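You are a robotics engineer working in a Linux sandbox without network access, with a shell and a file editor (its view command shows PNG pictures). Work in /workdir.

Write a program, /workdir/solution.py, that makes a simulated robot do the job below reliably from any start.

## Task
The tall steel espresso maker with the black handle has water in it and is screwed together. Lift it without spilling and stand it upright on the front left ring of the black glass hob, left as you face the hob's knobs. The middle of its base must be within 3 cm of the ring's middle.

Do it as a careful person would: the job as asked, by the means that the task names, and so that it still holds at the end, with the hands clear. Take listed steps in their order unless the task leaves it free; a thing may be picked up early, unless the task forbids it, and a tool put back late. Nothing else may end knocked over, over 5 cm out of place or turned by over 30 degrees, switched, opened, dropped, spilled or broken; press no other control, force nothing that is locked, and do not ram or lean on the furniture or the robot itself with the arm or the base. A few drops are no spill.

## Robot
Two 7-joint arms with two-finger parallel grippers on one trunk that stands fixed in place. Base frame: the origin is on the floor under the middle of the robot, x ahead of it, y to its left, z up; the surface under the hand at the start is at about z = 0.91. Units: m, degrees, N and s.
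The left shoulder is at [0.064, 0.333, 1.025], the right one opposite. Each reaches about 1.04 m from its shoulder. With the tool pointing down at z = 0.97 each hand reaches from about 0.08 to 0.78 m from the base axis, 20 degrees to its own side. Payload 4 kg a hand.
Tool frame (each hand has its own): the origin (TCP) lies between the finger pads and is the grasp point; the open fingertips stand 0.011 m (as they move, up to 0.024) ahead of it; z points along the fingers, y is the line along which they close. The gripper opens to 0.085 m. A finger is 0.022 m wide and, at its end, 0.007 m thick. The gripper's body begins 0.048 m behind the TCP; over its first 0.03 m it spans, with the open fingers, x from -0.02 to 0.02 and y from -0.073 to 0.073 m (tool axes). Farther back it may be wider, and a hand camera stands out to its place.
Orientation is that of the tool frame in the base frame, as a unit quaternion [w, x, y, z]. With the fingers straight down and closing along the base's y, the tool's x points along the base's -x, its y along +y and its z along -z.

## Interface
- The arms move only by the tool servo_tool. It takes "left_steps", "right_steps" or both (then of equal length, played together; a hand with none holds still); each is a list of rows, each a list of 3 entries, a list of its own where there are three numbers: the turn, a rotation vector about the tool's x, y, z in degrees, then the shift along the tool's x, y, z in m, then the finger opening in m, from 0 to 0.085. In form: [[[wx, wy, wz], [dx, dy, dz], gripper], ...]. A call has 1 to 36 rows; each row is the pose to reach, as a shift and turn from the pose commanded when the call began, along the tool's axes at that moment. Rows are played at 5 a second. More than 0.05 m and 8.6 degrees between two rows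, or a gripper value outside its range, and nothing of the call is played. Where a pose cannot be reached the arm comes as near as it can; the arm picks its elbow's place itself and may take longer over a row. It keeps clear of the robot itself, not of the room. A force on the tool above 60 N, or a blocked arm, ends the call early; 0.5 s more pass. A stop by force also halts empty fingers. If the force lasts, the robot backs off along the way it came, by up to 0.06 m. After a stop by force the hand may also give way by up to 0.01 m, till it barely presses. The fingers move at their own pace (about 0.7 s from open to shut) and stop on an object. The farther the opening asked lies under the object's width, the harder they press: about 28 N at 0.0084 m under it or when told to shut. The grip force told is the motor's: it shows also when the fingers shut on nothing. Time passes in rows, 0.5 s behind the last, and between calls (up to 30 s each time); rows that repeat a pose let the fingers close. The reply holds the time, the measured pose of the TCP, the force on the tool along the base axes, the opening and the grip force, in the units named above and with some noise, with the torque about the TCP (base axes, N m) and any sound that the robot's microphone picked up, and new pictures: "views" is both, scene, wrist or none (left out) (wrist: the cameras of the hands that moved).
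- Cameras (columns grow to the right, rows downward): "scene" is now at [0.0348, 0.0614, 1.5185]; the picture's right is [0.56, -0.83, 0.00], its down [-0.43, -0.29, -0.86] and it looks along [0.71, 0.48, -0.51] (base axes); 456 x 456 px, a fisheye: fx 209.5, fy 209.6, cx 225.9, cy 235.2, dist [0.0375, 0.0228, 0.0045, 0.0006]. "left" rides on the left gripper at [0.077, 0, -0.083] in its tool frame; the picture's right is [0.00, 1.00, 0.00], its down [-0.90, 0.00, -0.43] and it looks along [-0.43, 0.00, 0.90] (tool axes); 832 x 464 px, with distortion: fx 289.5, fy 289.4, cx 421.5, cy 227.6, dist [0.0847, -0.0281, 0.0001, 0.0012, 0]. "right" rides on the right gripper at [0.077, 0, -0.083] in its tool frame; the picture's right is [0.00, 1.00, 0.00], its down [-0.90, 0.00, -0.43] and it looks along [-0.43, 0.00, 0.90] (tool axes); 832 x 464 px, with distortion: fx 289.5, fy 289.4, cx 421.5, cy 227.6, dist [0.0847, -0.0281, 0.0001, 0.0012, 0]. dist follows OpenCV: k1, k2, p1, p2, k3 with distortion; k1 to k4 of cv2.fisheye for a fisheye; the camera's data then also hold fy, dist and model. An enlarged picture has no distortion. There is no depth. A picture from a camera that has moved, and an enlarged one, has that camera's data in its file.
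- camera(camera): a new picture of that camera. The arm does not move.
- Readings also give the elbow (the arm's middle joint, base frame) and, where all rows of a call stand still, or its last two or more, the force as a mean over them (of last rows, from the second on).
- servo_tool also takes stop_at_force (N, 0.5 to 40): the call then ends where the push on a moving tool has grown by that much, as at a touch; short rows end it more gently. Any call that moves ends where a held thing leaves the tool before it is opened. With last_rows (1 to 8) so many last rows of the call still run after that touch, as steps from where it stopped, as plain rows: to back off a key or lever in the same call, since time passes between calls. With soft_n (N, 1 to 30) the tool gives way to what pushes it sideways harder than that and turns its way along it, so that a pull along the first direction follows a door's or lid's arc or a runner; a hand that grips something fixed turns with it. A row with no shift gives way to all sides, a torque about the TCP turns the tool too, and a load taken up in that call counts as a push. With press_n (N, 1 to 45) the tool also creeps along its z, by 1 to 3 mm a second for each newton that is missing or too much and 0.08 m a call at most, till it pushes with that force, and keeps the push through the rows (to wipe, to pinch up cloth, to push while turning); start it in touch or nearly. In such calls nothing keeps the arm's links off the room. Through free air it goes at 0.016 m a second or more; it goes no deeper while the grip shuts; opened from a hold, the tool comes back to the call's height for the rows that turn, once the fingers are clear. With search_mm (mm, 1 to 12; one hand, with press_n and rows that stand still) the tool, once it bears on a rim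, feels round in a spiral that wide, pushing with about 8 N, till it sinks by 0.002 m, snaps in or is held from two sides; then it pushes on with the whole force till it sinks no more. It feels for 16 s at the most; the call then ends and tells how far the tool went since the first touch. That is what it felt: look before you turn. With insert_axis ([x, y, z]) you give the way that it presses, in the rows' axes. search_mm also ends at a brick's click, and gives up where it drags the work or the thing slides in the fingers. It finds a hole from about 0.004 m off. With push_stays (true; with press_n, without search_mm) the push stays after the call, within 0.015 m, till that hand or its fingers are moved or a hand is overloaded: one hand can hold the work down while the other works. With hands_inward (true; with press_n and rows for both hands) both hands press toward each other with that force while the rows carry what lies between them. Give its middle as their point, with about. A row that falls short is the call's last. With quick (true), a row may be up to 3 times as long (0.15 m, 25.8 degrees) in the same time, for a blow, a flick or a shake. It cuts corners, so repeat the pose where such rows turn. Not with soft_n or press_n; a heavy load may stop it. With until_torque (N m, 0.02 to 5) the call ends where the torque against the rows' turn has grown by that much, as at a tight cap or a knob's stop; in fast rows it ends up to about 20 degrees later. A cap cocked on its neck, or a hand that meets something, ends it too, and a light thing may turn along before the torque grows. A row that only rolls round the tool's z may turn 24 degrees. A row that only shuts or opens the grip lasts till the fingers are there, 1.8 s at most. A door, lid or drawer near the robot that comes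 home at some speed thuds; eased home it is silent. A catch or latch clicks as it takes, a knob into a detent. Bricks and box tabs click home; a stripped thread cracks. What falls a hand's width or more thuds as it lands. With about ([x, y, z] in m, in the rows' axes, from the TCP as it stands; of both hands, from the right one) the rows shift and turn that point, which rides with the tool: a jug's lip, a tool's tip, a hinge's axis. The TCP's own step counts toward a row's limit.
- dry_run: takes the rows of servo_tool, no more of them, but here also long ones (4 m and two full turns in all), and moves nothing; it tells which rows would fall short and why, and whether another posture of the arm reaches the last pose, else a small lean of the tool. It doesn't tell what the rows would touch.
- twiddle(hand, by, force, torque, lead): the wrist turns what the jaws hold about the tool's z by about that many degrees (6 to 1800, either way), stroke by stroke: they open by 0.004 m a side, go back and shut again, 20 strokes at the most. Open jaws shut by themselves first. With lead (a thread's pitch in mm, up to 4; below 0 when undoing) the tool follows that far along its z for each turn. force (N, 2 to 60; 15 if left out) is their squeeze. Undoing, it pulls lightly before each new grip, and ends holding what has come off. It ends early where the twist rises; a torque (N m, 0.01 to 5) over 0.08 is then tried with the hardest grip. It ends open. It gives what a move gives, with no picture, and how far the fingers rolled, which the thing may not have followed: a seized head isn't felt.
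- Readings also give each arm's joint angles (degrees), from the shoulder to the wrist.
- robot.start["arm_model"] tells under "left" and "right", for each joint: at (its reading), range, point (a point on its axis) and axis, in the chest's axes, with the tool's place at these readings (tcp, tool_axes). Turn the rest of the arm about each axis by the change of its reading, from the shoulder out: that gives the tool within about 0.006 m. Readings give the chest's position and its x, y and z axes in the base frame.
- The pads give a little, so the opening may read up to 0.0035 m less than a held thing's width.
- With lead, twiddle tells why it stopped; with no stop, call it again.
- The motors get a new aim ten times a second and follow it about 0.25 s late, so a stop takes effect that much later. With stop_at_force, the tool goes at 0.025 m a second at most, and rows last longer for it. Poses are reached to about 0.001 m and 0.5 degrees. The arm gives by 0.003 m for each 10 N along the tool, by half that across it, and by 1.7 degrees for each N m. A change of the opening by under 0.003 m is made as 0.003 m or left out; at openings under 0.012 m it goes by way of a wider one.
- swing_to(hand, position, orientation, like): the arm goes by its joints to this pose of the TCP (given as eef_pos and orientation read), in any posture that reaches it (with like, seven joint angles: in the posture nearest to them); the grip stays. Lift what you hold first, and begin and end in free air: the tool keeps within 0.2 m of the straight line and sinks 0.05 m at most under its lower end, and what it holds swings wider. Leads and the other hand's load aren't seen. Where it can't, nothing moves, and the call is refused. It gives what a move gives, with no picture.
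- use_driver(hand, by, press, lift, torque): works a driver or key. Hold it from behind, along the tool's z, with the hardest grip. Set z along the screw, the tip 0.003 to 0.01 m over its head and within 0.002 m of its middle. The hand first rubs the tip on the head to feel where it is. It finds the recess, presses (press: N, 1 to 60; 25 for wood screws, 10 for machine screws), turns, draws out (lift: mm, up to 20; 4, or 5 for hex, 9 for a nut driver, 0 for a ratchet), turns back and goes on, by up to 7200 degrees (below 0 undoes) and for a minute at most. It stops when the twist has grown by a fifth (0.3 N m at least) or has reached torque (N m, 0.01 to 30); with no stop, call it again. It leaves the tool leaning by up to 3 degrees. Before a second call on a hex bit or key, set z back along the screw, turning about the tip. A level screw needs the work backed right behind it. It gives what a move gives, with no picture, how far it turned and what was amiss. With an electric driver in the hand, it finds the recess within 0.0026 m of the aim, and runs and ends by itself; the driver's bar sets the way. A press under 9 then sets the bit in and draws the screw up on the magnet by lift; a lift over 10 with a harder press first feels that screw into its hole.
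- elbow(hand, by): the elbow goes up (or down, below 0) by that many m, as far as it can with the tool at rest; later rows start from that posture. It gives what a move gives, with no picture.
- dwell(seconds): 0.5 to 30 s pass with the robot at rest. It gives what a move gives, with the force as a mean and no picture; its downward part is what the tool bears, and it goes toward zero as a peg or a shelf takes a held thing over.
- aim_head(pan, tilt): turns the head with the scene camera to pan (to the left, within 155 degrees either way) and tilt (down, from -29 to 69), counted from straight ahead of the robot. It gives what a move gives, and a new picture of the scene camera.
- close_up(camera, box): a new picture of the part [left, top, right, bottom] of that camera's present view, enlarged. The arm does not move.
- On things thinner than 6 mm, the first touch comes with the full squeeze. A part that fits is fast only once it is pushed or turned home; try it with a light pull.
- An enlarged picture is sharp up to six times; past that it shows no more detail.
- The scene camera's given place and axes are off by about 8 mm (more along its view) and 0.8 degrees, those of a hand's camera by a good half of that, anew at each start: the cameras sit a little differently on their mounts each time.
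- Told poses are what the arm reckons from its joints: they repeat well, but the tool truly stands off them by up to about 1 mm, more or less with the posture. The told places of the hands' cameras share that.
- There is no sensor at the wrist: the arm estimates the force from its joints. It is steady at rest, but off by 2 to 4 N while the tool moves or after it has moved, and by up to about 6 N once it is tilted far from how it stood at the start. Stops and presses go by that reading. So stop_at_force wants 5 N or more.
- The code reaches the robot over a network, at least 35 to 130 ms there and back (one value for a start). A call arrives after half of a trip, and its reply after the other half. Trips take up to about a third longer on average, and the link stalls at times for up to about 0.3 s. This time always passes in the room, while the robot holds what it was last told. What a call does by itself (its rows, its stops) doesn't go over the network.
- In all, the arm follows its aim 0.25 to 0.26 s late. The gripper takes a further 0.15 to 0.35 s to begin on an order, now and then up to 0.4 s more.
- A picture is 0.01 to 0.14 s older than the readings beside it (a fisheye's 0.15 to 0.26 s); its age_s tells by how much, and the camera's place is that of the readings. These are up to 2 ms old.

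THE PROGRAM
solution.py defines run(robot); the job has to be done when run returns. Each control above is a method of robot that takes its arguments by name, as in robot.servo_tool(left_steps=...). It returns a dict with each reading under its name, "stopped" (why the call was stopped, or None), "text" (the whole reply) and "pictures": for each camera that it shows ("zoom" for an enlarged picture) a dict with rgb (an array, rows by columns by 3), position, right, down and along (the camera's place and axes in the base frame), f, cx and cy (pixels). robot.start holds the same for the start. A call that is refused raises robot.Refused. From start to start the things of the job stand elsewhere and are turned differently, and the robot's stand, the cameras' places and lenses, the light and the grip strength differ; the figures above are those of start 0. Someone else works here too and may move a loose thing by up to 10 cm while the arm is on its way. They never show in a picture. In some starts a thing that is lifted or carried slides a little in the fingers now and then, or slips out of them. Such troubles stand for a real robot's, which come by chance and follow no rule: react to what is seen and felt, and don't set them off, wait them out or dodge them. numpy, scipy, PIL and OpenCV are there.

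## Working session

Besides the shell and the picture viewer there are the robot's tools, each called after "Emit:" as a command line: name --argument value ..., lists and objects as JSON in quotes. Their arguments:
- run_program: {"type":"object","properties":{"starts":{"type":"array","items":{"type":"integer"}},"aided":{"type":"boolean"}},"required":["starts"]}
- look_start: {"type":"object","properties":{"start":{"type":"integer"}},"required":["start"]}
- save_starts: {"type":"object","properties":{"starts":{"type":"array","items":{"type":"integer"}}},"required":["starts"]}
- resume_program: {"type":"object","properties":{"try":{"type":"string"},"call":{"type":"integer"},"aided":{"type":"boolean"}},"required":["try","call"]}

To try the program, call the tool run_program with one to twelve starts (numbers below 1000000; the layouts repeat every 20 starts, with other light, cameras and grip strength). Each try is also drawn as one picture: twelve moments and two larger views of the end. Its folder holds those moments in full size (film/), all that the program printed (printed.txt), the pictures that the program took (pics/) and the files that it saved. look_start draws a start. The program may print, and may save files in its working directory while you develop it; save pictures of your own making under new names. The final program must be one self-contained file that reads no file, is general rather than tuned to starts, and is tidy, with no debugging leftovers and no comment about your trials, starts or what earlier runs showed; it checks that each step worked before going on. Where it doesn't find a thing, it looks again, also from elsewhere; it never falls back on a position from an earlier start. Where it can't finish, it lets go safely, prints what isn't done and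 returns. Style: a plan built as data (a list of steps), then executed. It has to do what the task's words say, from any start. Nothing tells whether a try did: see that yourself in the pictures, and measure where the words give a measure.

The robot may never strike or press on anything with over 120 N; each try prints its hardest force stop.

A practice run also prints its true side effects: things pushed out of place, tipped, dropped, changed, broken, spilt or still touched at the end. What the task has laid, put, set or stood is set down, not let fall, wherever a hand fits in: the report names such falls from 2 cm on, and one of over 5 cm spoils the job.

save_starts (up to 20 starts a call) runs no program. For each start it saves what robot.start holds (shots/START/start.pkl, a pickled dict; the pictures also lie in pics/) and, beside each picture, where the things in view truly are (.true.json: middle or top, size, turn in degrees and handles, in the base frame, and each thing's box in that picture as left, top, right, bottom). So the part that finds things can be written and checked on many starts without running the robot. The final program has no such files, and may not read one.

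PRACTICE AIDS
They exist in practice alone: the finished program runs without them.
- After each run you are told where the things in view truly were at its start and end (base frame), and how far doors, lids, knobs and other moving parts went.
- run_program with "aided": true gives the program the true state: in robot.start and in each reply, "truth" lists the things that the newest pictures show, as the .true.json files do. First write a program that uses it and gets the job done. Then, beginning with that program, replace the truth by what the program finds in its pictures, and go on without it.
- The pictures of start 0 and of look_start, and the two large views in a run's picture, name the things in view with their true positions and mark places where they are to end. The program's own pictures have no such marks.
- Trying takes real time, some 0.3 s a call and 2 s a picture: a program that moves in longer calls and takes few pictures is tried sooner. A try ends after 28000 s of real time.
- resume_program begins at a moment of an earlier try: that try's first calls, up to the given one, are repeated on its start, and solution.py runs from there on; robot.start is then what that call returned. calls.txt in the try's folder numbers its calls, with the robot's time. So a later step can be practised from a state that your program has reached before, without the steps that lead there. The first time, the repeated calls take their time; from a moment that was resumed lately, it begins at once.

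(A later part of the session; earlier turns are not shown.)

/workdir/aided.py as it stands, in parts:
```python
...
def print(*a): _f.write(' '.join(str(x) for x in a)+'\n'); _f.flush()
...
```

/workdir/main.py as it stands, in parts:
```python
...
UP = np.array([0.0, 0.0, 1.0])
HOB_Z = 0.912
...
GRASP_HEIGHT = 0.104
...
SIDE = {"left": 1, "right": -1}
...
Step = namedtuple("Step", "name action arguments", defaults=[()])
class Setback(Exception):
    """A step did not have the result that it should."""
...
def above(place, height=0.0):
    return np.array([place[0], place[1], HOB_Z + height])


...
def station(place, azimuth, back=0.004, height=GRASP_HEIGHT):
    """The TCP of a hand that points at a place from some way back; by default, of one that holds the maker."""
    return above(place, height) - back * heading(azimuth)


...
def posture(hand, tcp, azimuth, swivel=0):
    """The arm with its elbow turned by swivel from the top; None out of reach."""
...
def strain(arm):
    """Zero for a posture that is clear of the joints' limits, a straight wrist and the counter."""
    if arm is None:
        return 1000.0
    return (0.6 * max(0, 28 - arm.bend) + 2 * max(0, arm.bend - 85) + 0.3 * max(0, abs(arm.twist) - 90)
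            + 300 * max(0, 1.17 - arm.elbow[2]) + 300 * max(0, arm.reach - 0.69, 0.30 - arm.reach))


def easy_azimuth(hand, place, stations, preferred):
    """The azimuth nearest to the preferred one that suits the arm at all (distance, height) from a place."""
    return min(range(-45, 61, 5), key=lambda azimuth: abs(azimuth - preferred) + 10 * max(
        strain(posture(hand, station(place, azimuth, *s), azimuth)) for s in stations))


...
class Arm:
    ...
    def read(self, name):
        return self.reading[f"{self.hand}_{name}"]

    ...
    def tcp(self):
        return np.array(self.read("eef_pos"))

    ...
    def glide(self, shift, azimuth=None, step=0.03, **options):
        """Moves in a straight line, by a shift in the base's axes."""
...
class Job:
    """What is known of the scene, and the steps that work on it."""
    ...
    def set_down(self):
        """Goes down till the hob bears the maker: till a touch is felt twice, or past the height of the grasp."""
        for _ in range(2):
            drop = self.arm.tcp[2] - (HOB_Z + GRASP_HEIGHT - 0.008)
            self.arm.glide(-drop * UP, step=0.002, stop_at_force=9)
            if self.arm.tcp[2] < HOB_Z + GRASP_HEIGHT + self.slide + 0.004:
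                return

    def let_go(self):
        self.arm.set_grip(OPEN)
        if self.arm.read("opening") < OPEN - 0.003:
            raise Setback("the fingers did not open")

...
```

```bash
cd /workdir && cat main.py
```

```text
"""Lift the espresso maker and stand it on the front left ring of the hob.

The head camera finds the maker, the rings and what else stands on the hob. One hand,
guided by its own camera, takes the maker round its body from the side, carries it
upright a little above the glass and sets it down. Lengths are in m, angles in degrees.
"""
from collections import namedtuple

import cv2
import numpy as np
from scipy.optimize import least_squares
from scipy.spatial.transform import Rotation

UP = np.array([0.0, 0.0, 1.0])
HOB_Z = 0.912
HOB_AREA = ([0.80, -0.05], [0.30, 0.50])        # middle and half size of the part searched
RING_RADIUS = 0.111
BODY_WIDTH = 0.075
RIM_HEIGHT = 0.171
POT_RADIUS = 0.075                              # with its handle

OPEN, SHUT = 0.085, 0.0
PITCH = 8                                       # the fingers point this far below level
GRASP_HEIGHT = 0.104
LIFT = 0.04
VIEW_HEIGHT = 0.28                              # the hands swing and look from here, above all on the hob
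TOLERANCE = 0.018
ATTEMPTS = 8

SIDE = {"left": 1, "right": -1}
SHOULDER = {hand: np.array([0.064, 0.333 * side, 1.025]) for hand, side in SIDE.items()}
UPPER_ARM, FOREARM, HAND_LENGTH = 0.421, 0.314, 0.31
HAND_RADIUS = 0.075
EASY_LOAD = 33.3                                # N m at the shoulder, maker included

Grasp = namedtuple("Grasp", "hand azimuth swivel")
Posture = namedtuple("Posture", "elbow reach load bend twist")
Obstacle = namedtuple("Obstacle", "place radius")
Step = namedtuple("Step", "name action arguments", defaults=[()])


class Setback(Exception):
    """A step did not have the result that it should."""


# Geometry

def heading(azimuth):
    return np.array([np.cos(np.radians(azimuth)), np.sin(np.radians(azimuth)), 0.0])


def azimuth_of(vector):
    return np.degrees(np.arctan2(vector[1], vector[0]))


def wrapped(angle):
    return (angle + 180) % 360 - 180


def unit(vector):
    return vector / np.linalg.norm(vector)


def above(place, height=0.0):
    return np.array([place[0], place[1], HOB_Z + height])


def apart(a, b):
    return float(np.hypot(a[0] - b[0], a[1] - b[1]))


def station(place, azimuth, back=0.004, height=GRASP_HEIGHT):
    """The TCP of a hand that points at a place from some way back; by default, of one that holds the maker."""
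    return above(place, height) - back * heading(azimuth)


def tool_axes(azimuth):
    """Axes of a hand that points along the azimuth with its camera on top."""
    along = np.cos(np.radians(PITCH)) * heading(azimuth) - np.sin(np.radians(PITCH)) * UP
    across = heading(azimuth - 90)
    return np.column_stack([np.cross(across, along), across, along])


# Pictures

def project(picture, points):
    axes = np.array([picture["right"], picture["down"], picture["along"]])
    x, y, depth = np.moveaxis((points - picture["position"]) @ axes.T, -1, 0)
    x, y = x / np.maximum(depth, 1e-3), y / np.maximum(depth, 1e-3)
    square = x * x + y * y
    if picture.get("model") == "fisheye":
        radius = np.sqrt(square) + 1e-9
        angle = np.arctan(radius)
        scale = angle * np.polyval([*picture["dist"][::-1], 1], angle * angle) / radius
        x, y = x * scale, y * scale
    elif picture.get("model") == "radial":
        k1, k2, p1, p2, k3 = picture["dist"]
        square = np.minimum(square, 2.5)
        scale = np.polyval([k3, k2, k1, 1], square)
        x, y = (x * scale + 2 * p1 * x * y + p2 * (square + 2 * x * x),
                y * scale + p1 * (square + 2 * y * y) + 2 * p2 * x * y)
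    return picture["cx"] + picture["f"] * x, picture["cy"] + picture.get("fy", picture["f"]) * y


def log_colours(picture, blur):
    return np.log(cv2.GaussianBlur(picture["rgb"].astype(np.float32), (0, 0), blur) + 12)


def brightness(picture, blur=0.8):
    return log_colours(picture, blur).mean(axis=2)


def sample(picture, image, points):
    """Values of an image where the points appear; NaN outside it."""
    x, y = (np.float32(a).reshape(len(points), -1) for a in project(picture, points))
    return cv2.remap(image, x, y, cv2.INTER_LINEAR, borderValue=np.nan).reshape(points.shape[:-1])


def contrast(light, dark, scale):
    return np.nan_to_num(np.tanh((light - dark) / scale)).mean(axis=-1)


def grid(middle, reach, step):
    axes = [m + s * np.arange(-np.ceil(r / s), np.ceil(r / s) + 1)
            for m, r, s in np.broadcast(middle, reach, step)]
    return np.stack(np.meshgrid(*axes, indexing="ij"), axis=-1).reshape(-1, len(axes))


def search(score, middle, reach, step, rounds=3):
    """The best-scoring point of a grid, refined on ever finer grids, and its score."""
    for _ in range(rounds):
        points = grid(middle, reach, step)
        scores = np.concatenate([score(points[i:i + 1000]) for i in range(0, len(points), 1000)])
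        middle, reach, step = points[np.argmax(scores)], np.multiply(step, 1.2), np.divide(step, 2.5)
    return middle, scores.max()


def sample_arcs(picture, image, places, circles, span, count):
    """Samples on the camera's side of level circles (radius, height) round each place."""
    x, y = places[:, 0, None], places[:, 1, None]
    angle = np.arctan2(picture["position"][1] - y, picture["position"][0] - x)
    angle = angle + np.radians(np.linspace(-span, span, count))
    return [sample(picture, image, np.stack(np.broadcast_arrays(
        x + radius * np.cos(angle), y + radius * np.sin(angle), HOB_Z + height), axis=-1))
        for radius, height in circles]


def find_camera_offset(picture, tcp, axes):
    """How far a hand camera is off its told place (tool axes), from the open finger pads."""
    (inner, outer), (back, tip), top, margin = (0.0440, 0.0495), (-0.0245, 0.0105), 0.011, 0.0007
    edges = [(y, z, dy, 0) for y, dy in ((inner, 1), (outer, -1))
             for z in np.linspace(back + 0.003, tip - 0.002, 6)]
    edges += [(y, z, 0, dz) for z, dz in ((back, 1), (tip, -1))
              for y in np.linspace(inner + 0.0015, outer - 0.0015, 3)]
    on_pad, off_pad = (np.array([(top, side * (y + shift * dy), z + shift * dz)
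                                 for side in (1, -1) for y, z, dy, dz in edges])
                       for shift in (margin, -margin))
    image = brightness(picture, 1.5)

    def score(offsets):
        light, dark = (sample(picture, image, tcp + (points - offsets[:, None]) @ axes.T)
                       for points in (on_pad, off_pad))
        return contrast(light, dark, 1.0)

    return search(score, [0, 0, 0], [0.02, 0.013, 0.032], 0.001)


def find_pot(picture, middle, reach):
    """Place of the upright maker, by the light and dark bands of its steel, or None."""
    bands = [(0.0368, 0.0745), (0.0368, 0.0825), (0.0368, 0.066), (0.0368, 0.0585), (0.0368, 0.0505),
             (0.041, 0.040), (0.053, 0.002), (0.032, 0.170), (0.0372, 0.115)]
    image = brightness(picture)

    def score(places):
        seam, over, under, collar, neck, cone, foot, lid, body = sample_arcs(
            picture, image, places, bands, 72, 17)
        return (0.4 * contrast(seam, np.maximum(over, under), 0.4) + 0.3 * contrast(neck, collar, 0.4)
                + 0.15 * contrast(cone, foot, 0.8) + 0.15 * contrast(lid, body, 0.8))

    place, quality = search(score, middle[:2], reach, 0.003, rounds=4)
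    note("pot", place, quality)
    return above(place) if quality > 0.5 else None


def find_handle(picture, pot):
    """Azimuth of the handle: the black lever on the bright lid points to it."""
    lever = [(0.005, 0.170), (0.006, 0.176), (0.034, 0.181), (0.042, 0.181), (0.042, 0.160)]
    rim, eye = above(pot, RIM_HEIGHT + 0.001), picture["position"]
    plane = rim + np.pad(grid([0, 0], 70, 1) / 1000, ((0, 0), (0, 1))).reshape(141, 141, 3)
    lid = sample(picture, brightness(picture, 0.6), plane).T.copy()
    lid = np.nan_to_num(np.tanh((lid - np.nanmedian(lid[45:96, 45:96]) + 0.45) / 0.3))

    def match(azimuth):
        corners = np.array([above(pot, height) + radius * heading(azimuth) + side * heading(azimuth + 90)
                            for radius, height in lever for side in (-0.006, 0.006)])
        outline = eye + (corners - eye) * (rim[2] - eye[2]) / (corners[:, 2:] - eye[2]) - rim
        model = np.zeros((125, 125), np.float32)
        cv2.circle(model, np.int32(16 * (62 - 5.5 * heading(azimuth)[:2])), 16 * 49, 1, -1, shift=4)
        cv2.fillConvexPoly(model, cv2.convexHull(np.int32(16 * (62 + 1000 * outline[:, :2]))), 0, shift=4)
        return cv2.matchTemplate(lid, model, cv2.TM_CCOEFF_NORMED).max()

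    return max(range(-180, 180, 3), key=match)


def find_top(picture, middle, reach, handle):
    """Where the maker's axis meets the level of its rim, by the outlines of rim and lid, or None."""
    slopes = np.gradient(brightness(picture, 2.0))
    circle = np.array([heading(angle) for angle in range(0, 360, 8)])
    outlines = np.array([0.0495 * circle - 0.006 * heading(handle), 0.0405 * circle - 0.0065 * UP])

    def score(places):
        points = places[:, None, None] + outlines
        x, y = (np.roll(a, 1, axis=-1) - np.roll(a, -1, axis=-1) for a in project(picture, points))
        down, right = (sample(picture, slope, points) / np.hypot(x, y) for slope in slopes)
        return contrast(np.abs(right * y - down * x), 2 * np.abs(right * x + down * y), 0.03).mean(axis=1)

    place, quality = search(score, middle, reach, 0.001, rounds=2)
    note("top", place - middle, quality)
    return place if quality > 0.26 else None


def find_ring(picture, middle, reach, other=None):
    """Middle of a large white ring on the glass that is not the other one, or None."""
    image = brightness(picture)

    def fit(radius):
        def score(places):
            circles = [(radius, 0), (radius - 0.009, 0), (radius + 0.009, 0)]
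            line, inside, outside = sample_arcs(picture, image, places, circles, 176, 45)
            free = other is None or np.linalg.norm(places - other[:2], axis=1) > 2 * radius
            return contrast(line, np.maximum(inside, outside), 0.3) * free
        return search(score, middle[:2], reach, 0.003)

    place, quality = max((fit(RING_RADIUS * scale) for scale in (0.97, 1.0, 1.03)), key=lambda f: f[1])
    note("ring", place, quality)
    return above(place) if quality > 0.2 else None


def find_front_left_ring(picture):
    """The two large rings are the front ones; the knobs face the robot."""
    first = find_ring(picture, *HOB_AREA)
    second = None if first is None else find_ring(picture, *HOB_AREA, other=first)
    if second is None or abs(first[0] - second[0]) > 0.5 * abs(first[1] - second[1]):
        return None
    return max(first, second, key=lambda ring: ring[1])


def find_obstacles(picture, ring):
    """The glass jar, by the brown coffee in it, and its open lid, by the teal seal."""
    red, green, _ = np.moveaxis(log_colours(picture, 1.5), -1, 0)
    warmth = red - green - np.median(red - green)
    kinds = [(warmth, [(0.05, 0.045), (0.05, 0.06), (0.05, 0.075)], 50, 0.065),
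             (-warmth, [(0.045, 0.108), (0.05, 0.108)], 170, 0.06)]
    obstacles = []
    for tint, circles, span, radius in kinds:
        def score(places):
            return np.nan_to_num(sample_arcs(picture, tint, places, circles, span, 15)).mean(axis=(0, 2))

        place, quality = search(score, ring[:2] + [0.15, -0.2], [0.22, 0.42], 0.008, rounds=2)
        note("obstacle", place, quality)
        if quality > 0.14:
            obstacles.append(Obstacle(above(place), radius))
    return obstacles


# Arm postures and paths

def posture(hand, tcp, azimuth, swivel=0):
    """The arm with its elbow turned by swivel from the top; None out of reach."""
    shoulder, along = SHOULDER[hand], tool_axes(azimuth)[:, 2]
    wrist = tcp - HAND_LENGTH * along
    reach = np.linalg.norm(wrist - shoulder)
    if not 0.26 < reach < 0.725:
        return None
    line = (wrist - shoulder) / reach
    side = unit(np.cross(UP, line))
    out = np.cos(np.radians(swivel)) * np.cross(line, side) + np.sin(np.radians(swivel)) * side
    part = (reach ** 2 + UPPER_ARM ** 2 - FOREARM ** 2) / (2 * reach)
    elbow = shoulder + part * line + np.sqrt(UPPER_ARM ** 2 - part ** 2) * out
    forearm, hinge = unit(wrist - elbow), np.cross(out, line)
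    masses = [(2.33, shoulder + 0.51 * (elbow - shoulder)), (1.61, (elbow + wrist) / 2),
              (2.2, wrist + 0.48 * (tcp - wrist)), (0.9, tcp)]
    load = sum(9.81 * mass * (point - shoulder) for mass, point in masses) @ heading(azimuth_of(elbow - shoulder))
    twist = np.degrees(np.arctan2(along @ hinge, along @ np.cross(forearm, hinge)))
    return Posture(elbow, reach, load, np.degrees(np.arccos(forearm @ along)), twist)


def strain(arm):
    """Zero for a posture that is clear of the joints' limits, a straight wrist and the counter."""
    if arm is None:
        return 1000.0
    return (0.6 * max(0, 28 - arm.bend) + 2 * max(0, arm.bend - 85) + 0.3 * max(0, abs(arm.twist) - 90)
            + 300 * max(0, 1.17 - arm.elbow[2]) + 300 * max(0, arm.reach - 0.69, 0.30 - arm.reach))


def easy_azimuth(hand, place, stations, preferred):
    """The azimuth nearest to the preferred one that suits the arm at all (distance, height) from a place."""
    return min(range(-45, 61, 5), key=lambda azimuth: abs(azimuth - preferred) + 10 * max(
        strain(posture(hand, station(place, azimuth, *s), azimuth)) for s in stations))


def crowding(obstacles, start, end, radius):
    """How far a disc that moves from start to end cuts into the room left round the obstacles."""
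    total, way = 0.0, (end - start)[:2]
    for obstacle in obstacles:
        share = np.clip((obstacle.place - start)[:2] @ way / (way @ way + 1e-9), 0, 1)
        total += max(0, radius + obstacle.radius + 0.02 - apart(obstacle.place, start[:2] + share * way))
    return total


def grasp_cost(grasp, pot, handle, obstacles):
    hand, azimuth, swivel = grasp
    way = heading(azimuth)
    arms = [posture(hand, station(pot, azimuth, back, height), azimuth, swivel)
            for back, height in ((0, GRASP_HEIGHT + 0.015), (0.18, GRASP_HEIGHT + 0.015), (0.2, VIEW_HEIGHT))]
    if arms[0] is None:
        return np.inf
    turn = abs(wrapped(azimuth - handle))
    return (max(map(strain, arms)) + 8 * max(0, arms[0].load - EASY_LOAD) + 0.08 * abs(swivel)
            + 0.15 * max(0, turn - 60) + 0.1 * max(0, turn - 90) ** 2 + 0.15 * max(0, abs(azimuth) - 35)
            + 600 * crowding(obstacles, pot - 0.02 * way, pot - 0.4 * way, HAND_RADIUS)
            + (hand == "right"))


def best_grasp(pot, handle, obstacles):
    grasps = [Grasp(hand, azimuth, swivel) for hand in SIDE
              for azimuth in range(-75, 76, 5) for swivel in range(-60, 61, 10)]
    return min(grasps, key=lambda grasp: grasp_cost(grasp, pot, handle, obstacles))


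def carry_path(grasp, pot, ring, obstacles):
    """Places and azimuths on the way: first towards the shoulder, then across to the ring."""
    last = easy_azimuth(grasp.hand, ring, [(0, GRASP_HEIGHT), (0.1, GRASP_HEIGHT)], grasp.azimuth)
< truncated lines 335-342 >
...=cost)
    path = []
    for start, end, final in ((pot, corner, grasp.azimuth), (corner, ring, last)):
        count = int(apart(start, end) / 0.1) + 1
        path += [(start + (end - start) * share, grasp.azimuth + (final - grasp.azimuth) * share)
                 for share in np.arange(1, count + 1) / count]
    return path


def joint_angles(start, hand, tcp, azimuth, swivel):
    """Joint angles for a pose, with the elbow up and the wrist bent back."""
    model, chest = start["arm_model"][hand], np.array(start["chest position"])
    arm = posture(hand, tcp, azimuth, swivel)
    if arm is None:
        raise Setback("the place is out of reach")

    def error(angles):
        turn, shift, points = np.eye(3), chest, []
        for axis, point, angle in zip(np.array(model["axis"]), np.array(model["point"]), angles - model["at"]):
            points.append(turn @ point + shift)
            turn = turn @ Rotation.from_rotvec(unit(axis) * angle, degrees=True).as_matrix()
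            shift = points[-1] - turn @ point
        tilt = Rotation.from_matrix(np.array(model["tool_axes"]) @ turn.T @ tool_axes(azimuth)).as_rotvec()
        return np.r_[10 * (turn @ model["tcp"] + shift - tcp), 3 * tilt, 0.5 * (points[3] - arm.elbow)]

    limits = ([-170, -120, -170, 2, -170, -115, -170], [170, 120, 170, 145, 170, 0, 170])
    return least_squares(error, [0, 30, 0, 100, 0, -30, 0], bounds=limits).x.tolist()


class Arm:
    """One arm with its gripper and its camera."""

    def __init__(self, robot, hand):
        self.robot, self.hand = robot, hand
        self.reading = robot.start
        self.grip = OPEN
        self.camera_offset, self.offset_quality = np.zeros(3), 0.25

    def read(self, name):
        return self.reading[f"{self.hand}_{name}"]

    @property
    def tcp(self):
        return np.array(self.read("eef_pos"))

    @property
    def axes(self):
        return Rotation.from_quat(np.roll(self.read("orientation"), -1)).as_matrix()

    @property
    def azimuth(self):
        return azimuth_of(self.axes[:, 2])

    def play(self, rows, **options):
        """Plays rows of turn and shift; tells why they were stopped, if they were."""
        steps = [[list(map(float, turn)), list(map(float, shift)), self.grip] for turn, shift in rows]
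        self.reading = self.robot.servo_tool(**{f"{self.hand}_steps": steps}, **options)
        return self.reading["stopped"]

    def glide(self, shift, azimuth=None, step=0.03, **options):
        """Moves in a straight line, by a shift in the base's axes."""
        turn = np.zeros(3)
        if azimuth is not None:
            turn = Rotation.from_matrix(self.axes.T @ tool_axes(azimuth)).as_rotvec(degrees=True)
        count = int(np.clip(max(np.linalg.norm(shift) / step, np.linalg.norm(turn) / 4) + 1, 1, 35))
        shares = [*np.arange(1, count + 1) / count, 1]
        return self.play([(turn * share, self.axes.T @ shift * share) for share in shares], **options)

    def move(self, tcp, azimuth=None, step=0.03):
        stopped = self.glide(tcp - self.tcp, azimuth, step)
        self.confirm(stopped, tcp)

    def is_low(self):
        return self.tcp[2] < HOB_Z + VIEW_HEIGHT - 0.03

    def swing(self, tcp, azimuth, swivel=0):
        if self.is_low():
            raise Setback(f"the {self.hand} hand is too low to swing")
        orientation = np.roll(Rotation.from_matrix(tool_axes(azimuth)).as_quat(), 1)
        self.reading = self.robot.swing_to(
            hand=self.hand, position=tcp.tolist(), orientation=orientation.tolist(),
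            like=joint_angles(self.robot.start, self.hand, tcp, azimuth, swivel))
        self.confirm(self.reading["stopped"], tcp)

    def confirm(self, stopped, tcp):
        if stopped or np.linalg.norm(self.tcp - tcp) > 0.012:
            raise Setback(f"the {self.hand} hand: {stopped or 'it fell short'}")

    def set_grip(self, grip):
        self.grip = grip
        self.play([(np.zeros(3), np.zeros(3))] * 5)

    def raise_elbow(self):
        top = posture(self.hand, self.tcp, self.azimuth)
        if top is not None and top.elbow[2] - self.read("elbow")[2] > 0.04:
            self.reading = self.robot.elbow(hand=self.hand, by=float(top.elbow[2] - self.read("elbow")[2]))

    def park(self):
        place = above([0.58, 0.44 * SIDE[self.hand]], VIEW_HEIGHT)
        if np.linalg.norm(self.tcp - place) > 0.02:
            self.swing(place, 0)

    def picture(self):
        picture = dict(self.robot.camera(camera=self.hand)["pictures"][self.hand])
        if self.grip == OPEN:
            offset, quality = find_camera_offset(picture, self.tcp, self.axes)
            if quality > self.offset_quality:
                self.camera_offset, self.offset_quality = offset, quality
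                note("offset", offset, quality)
        picture["position"] = picture["position"] + self.axes @ self.camera_offset
        return picture


class Job:
    """What is known of the scene, and the steps that work on it."""

    def __init__(self, robot):
        self.robot = robot
        self.arms = {hand: Arm(robot, hand) for hand in SIDE}
        self.pot = self.handle = self.ring = self.grasp = None
        self.obstacles = []
        self.slide = 0.0

    @property
    def arm(self):
        return self.arms[self.grasp.hand]

    def raise_hands(self):
        for hand, arm in self.arms.items():
            arm.move(above(arm.tcp + [0, 0.05 * SIDE[hand], 0], VIEW_HEIGHT))

    def park_hands(self):
        for arm in self.arms.values():
            arm.park()

    def head_picture(self, pan, tilt):
        """An enlarged picture of the hob."""
        wide = self.robot.aim_head(pan=pan, tilt=tilt)["pictures"]["scene"]
        x, y = project(wide, above(HOB_AREA[0], 0.02))
        box = [int(x) - 100, int(y) - 80, int(x) + 100, int(y) + 70]
        return self.robot.close_up(camera="scene", box=box)["pictures"]["zoom"]

    def viewpoints(self):
        """Pictures of the whole hob, each from another place."""
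        yield self.head_picture(0, 35)
        for hand, arm in self.arms.items():
            arm.swing(above([0.5, 0.1 * SIDE[hand] - 0.05], VIEW_HEIGHT), 0)
            picture = arm.picture()
            arm.park()
            yield picture
        yield self.head_picture(-10, 45)

    def survey(self):
        ring = None
        for picture in self.viewpoints():
            self.pot = find_pot(picture, *HOB_AREA)
            ring = find_front_left_ring(picture) if ring is None else ring
            if self.pot is not None and ring is not None:
                self.ring = ring
                self.handle = find_handle(picture, self.pot)
                self.obstacles = find_obstacles(picture, ring)
                self.grasp = best_grasp(self.pot, self.handle, self.obstacles)
                note("survey", self.pot, self.handle, self.grasp)
                return
        raise Setback("no upright espresso maker is seen" if self.pot is None else "the ring is not seen")

    def measure_ring(self):
        """Looks at the ring from close by; what the head saw is corrected by the difference."""
        hand, view = self.grasp.hand, (0.19, VIEW_HEIGHT)
        azimuth = easy_azimuth(hand, self.ring, [view], azimuth_of(self.ring - SHOULDER[hand]))
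        self.arm.swing(station(self.ring, azimuth, *view), azimuth)
        ring = find_ring(self.arm.picture(), self.ring, 0.08)
        if ring is None:
            raise Setback("the hand's camera does not show the ring")
        error, self.ring = ring - self.ring, ring
        self.pot = self.pot + error
        self.obstacles = [Obstacle(place + error, radius) for place, radius in self.obstacles]

    def note_obstacles(self, picture):
        for seen in find_obstacles(picture, self.ring):
            if all(apart(seen.place, place) > 0.06 for place in [self.pot, *(o.place for o in self.obstacles)]):
                self.obstacles.append(seen)

    def face_pot(self):
        """Looks down at the maker along the way in, till that way suits what is seen."""
        for _ in range(4):
            hand, azimuth, swivel = self.grasp
            self.arm.swing(station(self.pot, azimuth, 0.2, VIEW_HEIGHT), azimuth, swivel)
            picture = self.arm.picture()
            expected, self.pot = self.pot, find_pot(picture, self.pot, 0.15)
            if self.pot is None:
                raise Setback("the hand's camera does not show the espresso maker")
            self.note_obstacles(picture)
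            handle = find_handle(picture, self.pot)
            note("handle", handle)
            if abs(wrapped(handle - self.handle)) > 25:
                self.handle = handle
            scene = (self.pot, self.handle, self.obstacles)
            best = best_grasp(*scene)
            note("cost", self.grasp, grasp_cost(self.grasp, *scene), best, grasp_cost(best, *scene))
            if grasp_cost(self.grasp, *scene) > grasp_cost(best, *scene) + 5:
                if best.hand != hand:
                    self.arm.park()
                self.grasp = best
            elif apart(expected, self.pot) < 0.04:
                return
        raise Setback("no way in to the espresso maker holds")

    def approach(self, back, height):
        azimuth = self.grasp.azimuth
        self.arm.move(station(self.pot, azimuth, back, height), azimuth, step=0.02)
        picture = self.arm.picture()
        pot = find_pot(picture, self.pot, 0.03)
        if pot is None or apart(pot, self.pot) > 0.015:
            raise Setback("the espresso maker is no longer where it was")
        self.pot = pot
        self.note_obstacles(picture)

    def enclose(self):
        azimuth = self.grasp.azimuth
        self.arm.move(station(self.pot, azimuth), azimuth, step=0.01)
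        picture = self.arm.picture()
        if (find_top(picture, above(self.pot, RIM_HEIGHT), 0.008, self.handle) is None
                and find_pot(picture, self.pot, 0.12) is not None):
            raise Setback("the espresso maker is not between the fingers")

    def holding(self):
        return self.arm.grip == SHUT and abs(self.arm.read("opening") - BODY_WIDTH) < 0.005

    def check_hold(self):
        if not self.holding():
            raise Setback("the fingers do not hold the espresso maker")

    def grip(self):
        self.arm.set_grip(SHUT)
        self.slide = 0.0
        self.check_hold()

    def measure_slide(self):
        """Sees how far the maker has slid down in the fingers."""
        arm = self.arm
        self.check_hold()
        unmoved = arm.tcp + 0.004 * heading(arm.azimuth) + (RIM_HEIGHT - GRASP_HEIGHT) * UP
        top = find_top(arm.picture(), unmoved - 0.022 * UP, [0.008, 0.008, 0.028],
                       self.handle + arm.azimuth - self.grasp.azimuth)
        if top is not None and unmoved[2] - top[2] > 0.006:
            self.slide = unmoved[2] - top[2]

    def lift(self):
        """Brings the maker's foot to LIFT above the glass, nearer to the shoulder if it is too heavy here."""
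        arm = self.arm
        ordered, nearer = arm.tcp[2], np.zeros(3)
        for _ in range(10):
            self.measure_slide()
            height = HOB_Z + GRASP_HEIGHT + self.slide + LIFT
            if arm.tcp[2] > height - 0.008:
                self.pot = above(arm.tcp + 0.004 * heading(arm.azimuth))
                return
            stopped = arm.glide(nearer + (height - ordered) * UP, step=0.006)
            ordered = arm.tcp[2] if stopped else height
            nearer = 0.03 * heading(azimuth_of(SHOULDER[arm.hand] - arm.tcp)) * (arm.tcp[2] <= height - 0.008)
        arm.glide((arm.tcp[2] - ordered) * UP, step=0.006)
        raise Setback("the espresso maker does not come up")

    def carry(self):
        for place, azimuth in carry_path(self.grasp, self.pot, self.ring, self.obstacles):
            self.arm.move(station(place, azimuth, height=GRASP_HEIGHT + self.slide + LIFT), azimuth, step=0.016)
            self.lift()
            self.arm.raise_elbow()

    def set_down(self):
        """Goes down till the hob bears the maker: till a touch is felt twice, or past the height of the grasp."""
        for _ in range(2):
            drop = self.arm.tcp[2] - (HOB_Z + GRASP_HEIGHT - 0.008)
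            self.arm.glide(-drop * UP, step=0.002, stop_at_force=9)
            if self.arm.tcp[2] < HOB_Z + GRASP_HEIGHT + self.slide + 0.004:
                return

    def let_go(self):
        self.arm.set_grip(OPEN)
        if self.arm.read("opening") < OPEN - 0.003:
            raise Setback("the fingers did not open")

    def withdraw(self):
        arm = self.arm
        if arm.is_low():
            arm.move(arm.tcp - 0.09 * heading(arm.azimuth), step=0.015)
            arm.move(above(arm.tcp - 0.07 * heading(arm.azimuth), VIEW_HEIGHT))

    def verify(self):
        picture = self.arm.picture()
        pot, ring = find_pot(picture, self.ring, 0.12), find_ring(picture, self.ring, 0.02)
        if pot is None:
            raise Setback("the espresso maker is not seen upright on the ring")
        miss = apart(pot, self.ring if ring is None else ring)
        if miss > TOLERANCE:
            raise Setback(f"the espresso maker stands {100 * miss:.1f} cm off the ring's middle")
        print(f"The espresso maker stands on the front left ring, {1000 * miss:.0f} mm off its middle.")

    def back_off(self):
        """Sets down what is held, opens the fingers and gets clear."""
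        if self.grasp is None:
            return
        if self.holding():
            self.set_down()
        if self.arm.grip == SHUT:
            self.let_go()
        self.withdraw()


PREPARATION = [Step("raise the hands", Job.raise_hands)]
PLAN = [
    Step("clear the view", Job.park_hands),
    Step("survey the hob", Job.survey),
    Step("measure the ring", Job.measure_ring),
    Step("face the espresso maker", Job.face_pot),
    Step("come down", Job.approach, (0.18, GRASP_HEIGHT + 0.03)),
    *(Step("come closer", Job.approach, (back, GRASP_HEIGHT)) for back in (0.13, 0.09, 0.05)),
    Step("reach round the body", Job.enclose),
    Step("grip", Job.grip),
    Step("lift", Job.lift),
    Step("carry to the ring", Job.carry),
    Step("set down", Job.set_down),
    Step("let go", Job.let_go),
    Step("withdraw", Job.withdraw),
    Step("check the result", Job.verify),
]
RECOVERY = [Step("back off", Job.back_off)]


def execute(job, steps):
    """Runs the steps in order; tells whether all of them worked."""
    for step in steps:
        note("STEP", step.name)
        try:
            step.action(job, *step.arguments)
        except (Setback, job.robot.Refused) as trouble:
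            print(f"Step '{step.name}' failed: {trouble}")
            return False
    return True


def run(robot):
    job = Job(robot)
    execute(job, PREPARATION)
    for _ in range(ATTEMPTS):
        if execute(job, PLAN):
            return
        execute(job, RECOVERY)
    print("Not done: the espresso maker does not stand on the front left ring.")
```

```bash
cd /workdir && cat dev.py && cat sumlog.py && cat sh2.py && ls && wc main.py
```

```text
# ---- development wrapper
import pickle
_log = open("log.txt", "w"); _shots = []; _state = {}
def _fmt(a):
    if isinstance(a, np.ndarray): return str(np.round(a, 4).tolist())
    if isinstance(a, (float, np.floating)): return "%.2f" % a
    return str(a)
def note(*a):
    if a[0] == "STEP": _state["step"] = a[1]
    _log.write(" ".join(map(_fmt, a)) + "\n"); _log.flush()
class _Spy:
    def __init__(s, robot): s.r = robot; s.start = robot.start; s.Refused = robot.Refused; s.last = robot.start
    def __getattr__(s, name):
        def call(**k):
            r = getattr(s.r, name)(**k)
            h = k.get("hand") or next((h for h in SIDE if h + "_steps" in k), None)
            if h:
                s.last = r
                note("   ", name, r["t"], h, r[h + "_eef_pos"], np.round(r[h + "_joint angles"]).astype(int).tolist(), "el", r[h + "_elbow"][2], "F", r[h + "_wrist_force"], "op=%.4f" % r[h + "_opening"], r[h + "_grasp_force"], r["stopped"] or "", [l for l in r["text"].split("\n") if "sound" in l.lower() or "heard" in l.lower()] or "")
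            for cam, p in r.get("pictures", {}).items():
                q = dict(p); q["rgb"] = cv2.imencode(".png", p["rgb"])[1]
                _shots.append(dict(step=_state.get("step"), cam=cam, pic=q, truth=r.get("truth"), state={a: b for a, b in s.last.items() if a not in ("pictures", "text", "truth", "arm_model")}))
                tr = [(t["centre"], t["yaw"], t["tilt"]) for t in r.get("truth") or [] if t["name"] == "espresso maker boiler"]
                note("    pic", len(_shots) - 1, cam, tr or "")
            return r
        return call
_run = run
def run(robot):
    try:
        spy = _Spy(robot)
        if "prelude" in globals(): prelude(spy)
        _run(spy)
    finally:
        pickle.dump(_shots, open("shots.pkl", "wb"))
import sys,re,glob
for d in sorted(sum([glob.glob('runs/'+a) for a in sys.argv[1:]],[])):
    L=open(d+'/log.txt').read().split('\n'); o=[]
    pots=[l.split()[-1] for l in L if l.startswith('pot')]; rings=[l.split()[-1] for l in L if l.startswith('ring')]
    g=[re.sub(r"Grasp\(hand='(.)\w+', azimuth=(-?\d+), swivel=(-?\d+)\)",r'\1\2/\3',l[5:]) for l in L if l.startswith('cost')]
    op=[int(float(x)*1e4) for x in re.findall(r'op=(0\.0[0-7]\d+) ',' '.join(L))]
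    st=[l.split('] ')[-1][:110] for l in L if re.search(r'stopped|blocked|left the|sound|heard',l) and 'changed by' not in l]
    print(d[5:],'pot',' '.join(pots),'| ring',' '.join(rings),'|',g,'op',op and (min(op),max(op)),st)
import sys,pickle,cv2,numpy as np
# sh2.py out cols scale run:i,j ...
out,cols,sc=sys.argv[1],int(sys.argv[2]),float(sys.argv[3]); ims=[]
for a in sys.argv[4:]:
    r,ns=a.split(':'); D=pickle.load(open(f'runs/{r}/shots.pkl','rb'))
    for n in map(int,ns.split(',')):
        i=cv2.imdecode(D[n]['pic']['rgb'],1)[...,::-1].copy(); i=(255*(i/255.)**0.75).astype(np.uint8)
        i=cv2.resize(i,None,fx=sc,fy=sc,interpolation=cv2.INTER_AREA)
        cv2.putText(i,f"{r} {n} {D[n]['step']}",(3,12),0,0.45,(0,255,255),1); ims.append(i)
h=max(i.shape[0] for i in ims); w=max(i.shape[1] for i in ims)
G=np.zeros(((len(ims)+cols-1)//cols*h,cols*w,3),np.uint8)
for k,i in enumerate(ims): G[k//cols*h:k//cols*h+i.shape[0],k%cols*w:k%cols*w+i.shape[1]]=i
cv2.imwrite(out,G)
L.pkl
aided.py
cal.pkl
cam.py
data.py
det.py
dev.py
dump.py
grid.py
held.pkl
k2.py
kin.py
lib0.py
load.py
m1.py
m2.py
m3.py
main.py
map.py
mk.py
mont.py
pics
plan.py
prep.py
prof.py
prof2.py
runs
sh2.py
shots
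show.py
solution.py
start0
sumlog.py
t1.py
t10.py
t11.py
t12.py
t2.py
t3.py
t4.py
t5.py
t6.py
t7.py
t8.py
t9.py
vis.py
  690  3639 30380 main.py
```

```bash
cd /workdir && sed -n 328,350p main.py; ls runs | tail -30
```

```text
    return min(grasps, key=lambda grasp: grasp_cost(grasp, pot, handle, obstacles))


def carry_path(grasp, pot, ring, obstacles):
    """Places and azimuths on the way: first towards the shoulder, then across to the ring."""
    last = easy_azimuth(grasp.hand, ring, [(0, GRASP_HEIGHT), (0.1, GRASP_HEIGHT)], grasp.azimuth)
    inward = azimuth_of(SHOULDER[grasp.hand] - pot)

    def cost(corner):
        return (apart(pot, corner) + apart(corner, ring) + 20 * crowding(obstacles, pot, corner, POT_RADIUS)
                + 20 * crowding(obstacles, corner, ring, POT_RADIUS))

    corner = min((pot + length * heading(inward + turn) for length in np.arange(0.08, 0.3, 0.03)
                  for turn in (0, -15, 15, -30, 30)), key=cost)
    path = []
    for start, end, final in ((pot, corner, grasp.azimuth), (corner, ring, last)):
        count = int(apart(start, end) / 0.1) + 1
        path += [(start + (end - start) * share, grasp.azimuth + (final - grasp.azimuth) * share)
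                 for share in np.arange(1, count + 1) / count]
    return path


def joint_angles(start, hand, tcp, azimuth, swivel):
002_start0
003_start2
004_start0
004_start17
004_start19
004_start9
005_start0
006_start20
006_start23
006_start27
006_start28
006_start29
006_start32
007_start41
007_start52
007_start63
007_start74
008_start100
008_start104
008_start105
008_start106
008_start107
008_start108
008_start110
008_start111
008_start113
008_start115
008_start116
008_start117
```

```bash
cd /workdir && cp main.py main_v2.py && python3 - <<'E'
s=open('main.py').read()
old=s[s.index("    def set_down(self):"):s.index("    def let_go(self):")]
new='''    def set_down(self):
        """Goes down till the hob bears the maker; a touch that comes early has to come twice."""
        arm = self.arm
        for _ in range(2):
            stopped = arm.glide((HOB_Z + GRASP_HEIGHT - 0.008 - arm.tcp[2]) * UP, step=0.002, stop_at_force=9)
            if arm.tcp[2] < HOB_Z + GRASP_HEIGHT + self.slide + 0.004:
                return
        if not stopped:
            raise Setback("the espresso maker does not come down on the hob")

'''
s=s.replace(old,new)
s=s.replace('''RECOVERY = [Step("back off", Job.back_off)]''','''RECOVERY = [Step("back off", Job.back_off)]''')
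open('main.py','w').write(s)
E
cat > t13.py <<'E'
import numpy as np
src=open('main.py').read()
def note(*a): pass
exec(src)
for ring in ([0.695,0.105],[0.695,0.205],[0.745,0.105],[0.745,0.205]):
    ring=above(ring)
    for hand in SIDE:
        print(ring[:2],hand,[(p,easy_azimuth(hand,ring,[(0,GRASP_HEIGHT),(0.1,GRASP_HEIGHT)],p)) for p in range(-60,61,15)])
        print('   strain',[(a,round(max(strain(posture(hand,station(ring,a,b,GRASP_HEIGHT),a)) for b in (0,0.1)),1)) for a in range(-45,61,15)])
E
python3 t13.py
```

```text
[0.695 0.105] left [(-60, -45), (-45, -45), (-30, -35), (-15, -5), (0, 0), (15, 15), (30, 25), (45, 25), (60, 25)]
   strain [(-45, 0.0), (-30, np.float64(5.5)), (-15, np.float64(9.1)), (0, 0.0), (15, 0.0), (30, np.float64(0.9)), (45, np.float64(23.1)), (60, np.float64(83.4))]
[0.695 0.105] right [(-60, -15), (-45, -15), (-30, -15), (-15, -15), (0, 0), (15, 15), (30, 30), (45, 45), (60, 60)]
   strain [(-45, 1000.0), (-30, np.float64(27.8)), (-15, np.float64(0.2)), (0, 0.0), (15, 0.0), (30, 0.0), (45, 0.0), (60, 0.0)]
[0.695 0.205] left [(-60, -45), (-45, -45), (-30, -35), (-15, -35), (0, 10), (15, 15), (30, 30), (45, 35), (60, 35)]
   strain [(-45, 0.0), (-30, np.float64(2.8)), (-15, 1000.0), (0, np.float64(11.9)), (15, 0.0), (30, 0.0), (45, np.float64(8.4)), (60, np.float64(37.6))]
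[0.695 0.205] right [(-60, -5), (-45, -5), (-30, -5), (-15, -5), (0, 0), (15, 15), (30, 30), (45, 45), (60, 60)]
   strain [(-45, 1000.0), (-30, 1000.0), (-15, np.float64(10.9)), (0, 0.0), (15, 0.0), (30, 0.0), (45, 0.0), (60, 0.0)]
[0.745 0.105] left [(-60, -45), (-45, -45), (-30, -30), (-15, -15), (0, 0), (15, 15), (30, 30), (45, 30), (60, 30)]
   strain [(-45, 0.0), (-30, 0.0), (-15, 0.0), (0, 0.0), (15, 0.0), (30, np.float64(0.1)), (45, np.float64(18.5)), (60, 1000.0)]
[0.745 0.105] right [(-60, -15), (-45, -15), (-30, -15), (-15, -15), (0, 0), (15, 15), (30, 30), (45, 45), (60, 60)]
   strain [(-45, 1000.0), (-30, np.float64(41.7)), (-15, 0.0), (0, 0.0), (15, 0.0), (30, 0.0), (45, 0.0), (60, 0.0)]
[0.745 0.205] left [(-60, -45), (-45, -45), (-30, -30), (-15, -20), (0, 0), (15, 15), (30, 30), (45, 35), (60, 35)]
   strain [(-45, 0.0), (-30, 0.0), (-15, np.float64(2.8)), (0, 0.0), (15, 0.0), (30, 0.0), (45, np.float64(3.6)), (60, np.float64(35.1))]
[0.745 0.205] right [(-60, -5), (-45, -5), (-30, -5), (-15, -5), (0, 0), (15, 15), (30, 30), (45, 45), (60, 60)]
   strain [(-45, 1000.0), (-30, 1000.0), (-15, 1000.0), (0, 0.0), (15, 0.0), (30, 0.0), (45, 0.0), (60, 0.0)]
```

```bash
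cd /workdir && cat main.py dev.py > solution.py && python3 -m py_compile solution.py && echo ok
```

```text
ok
```

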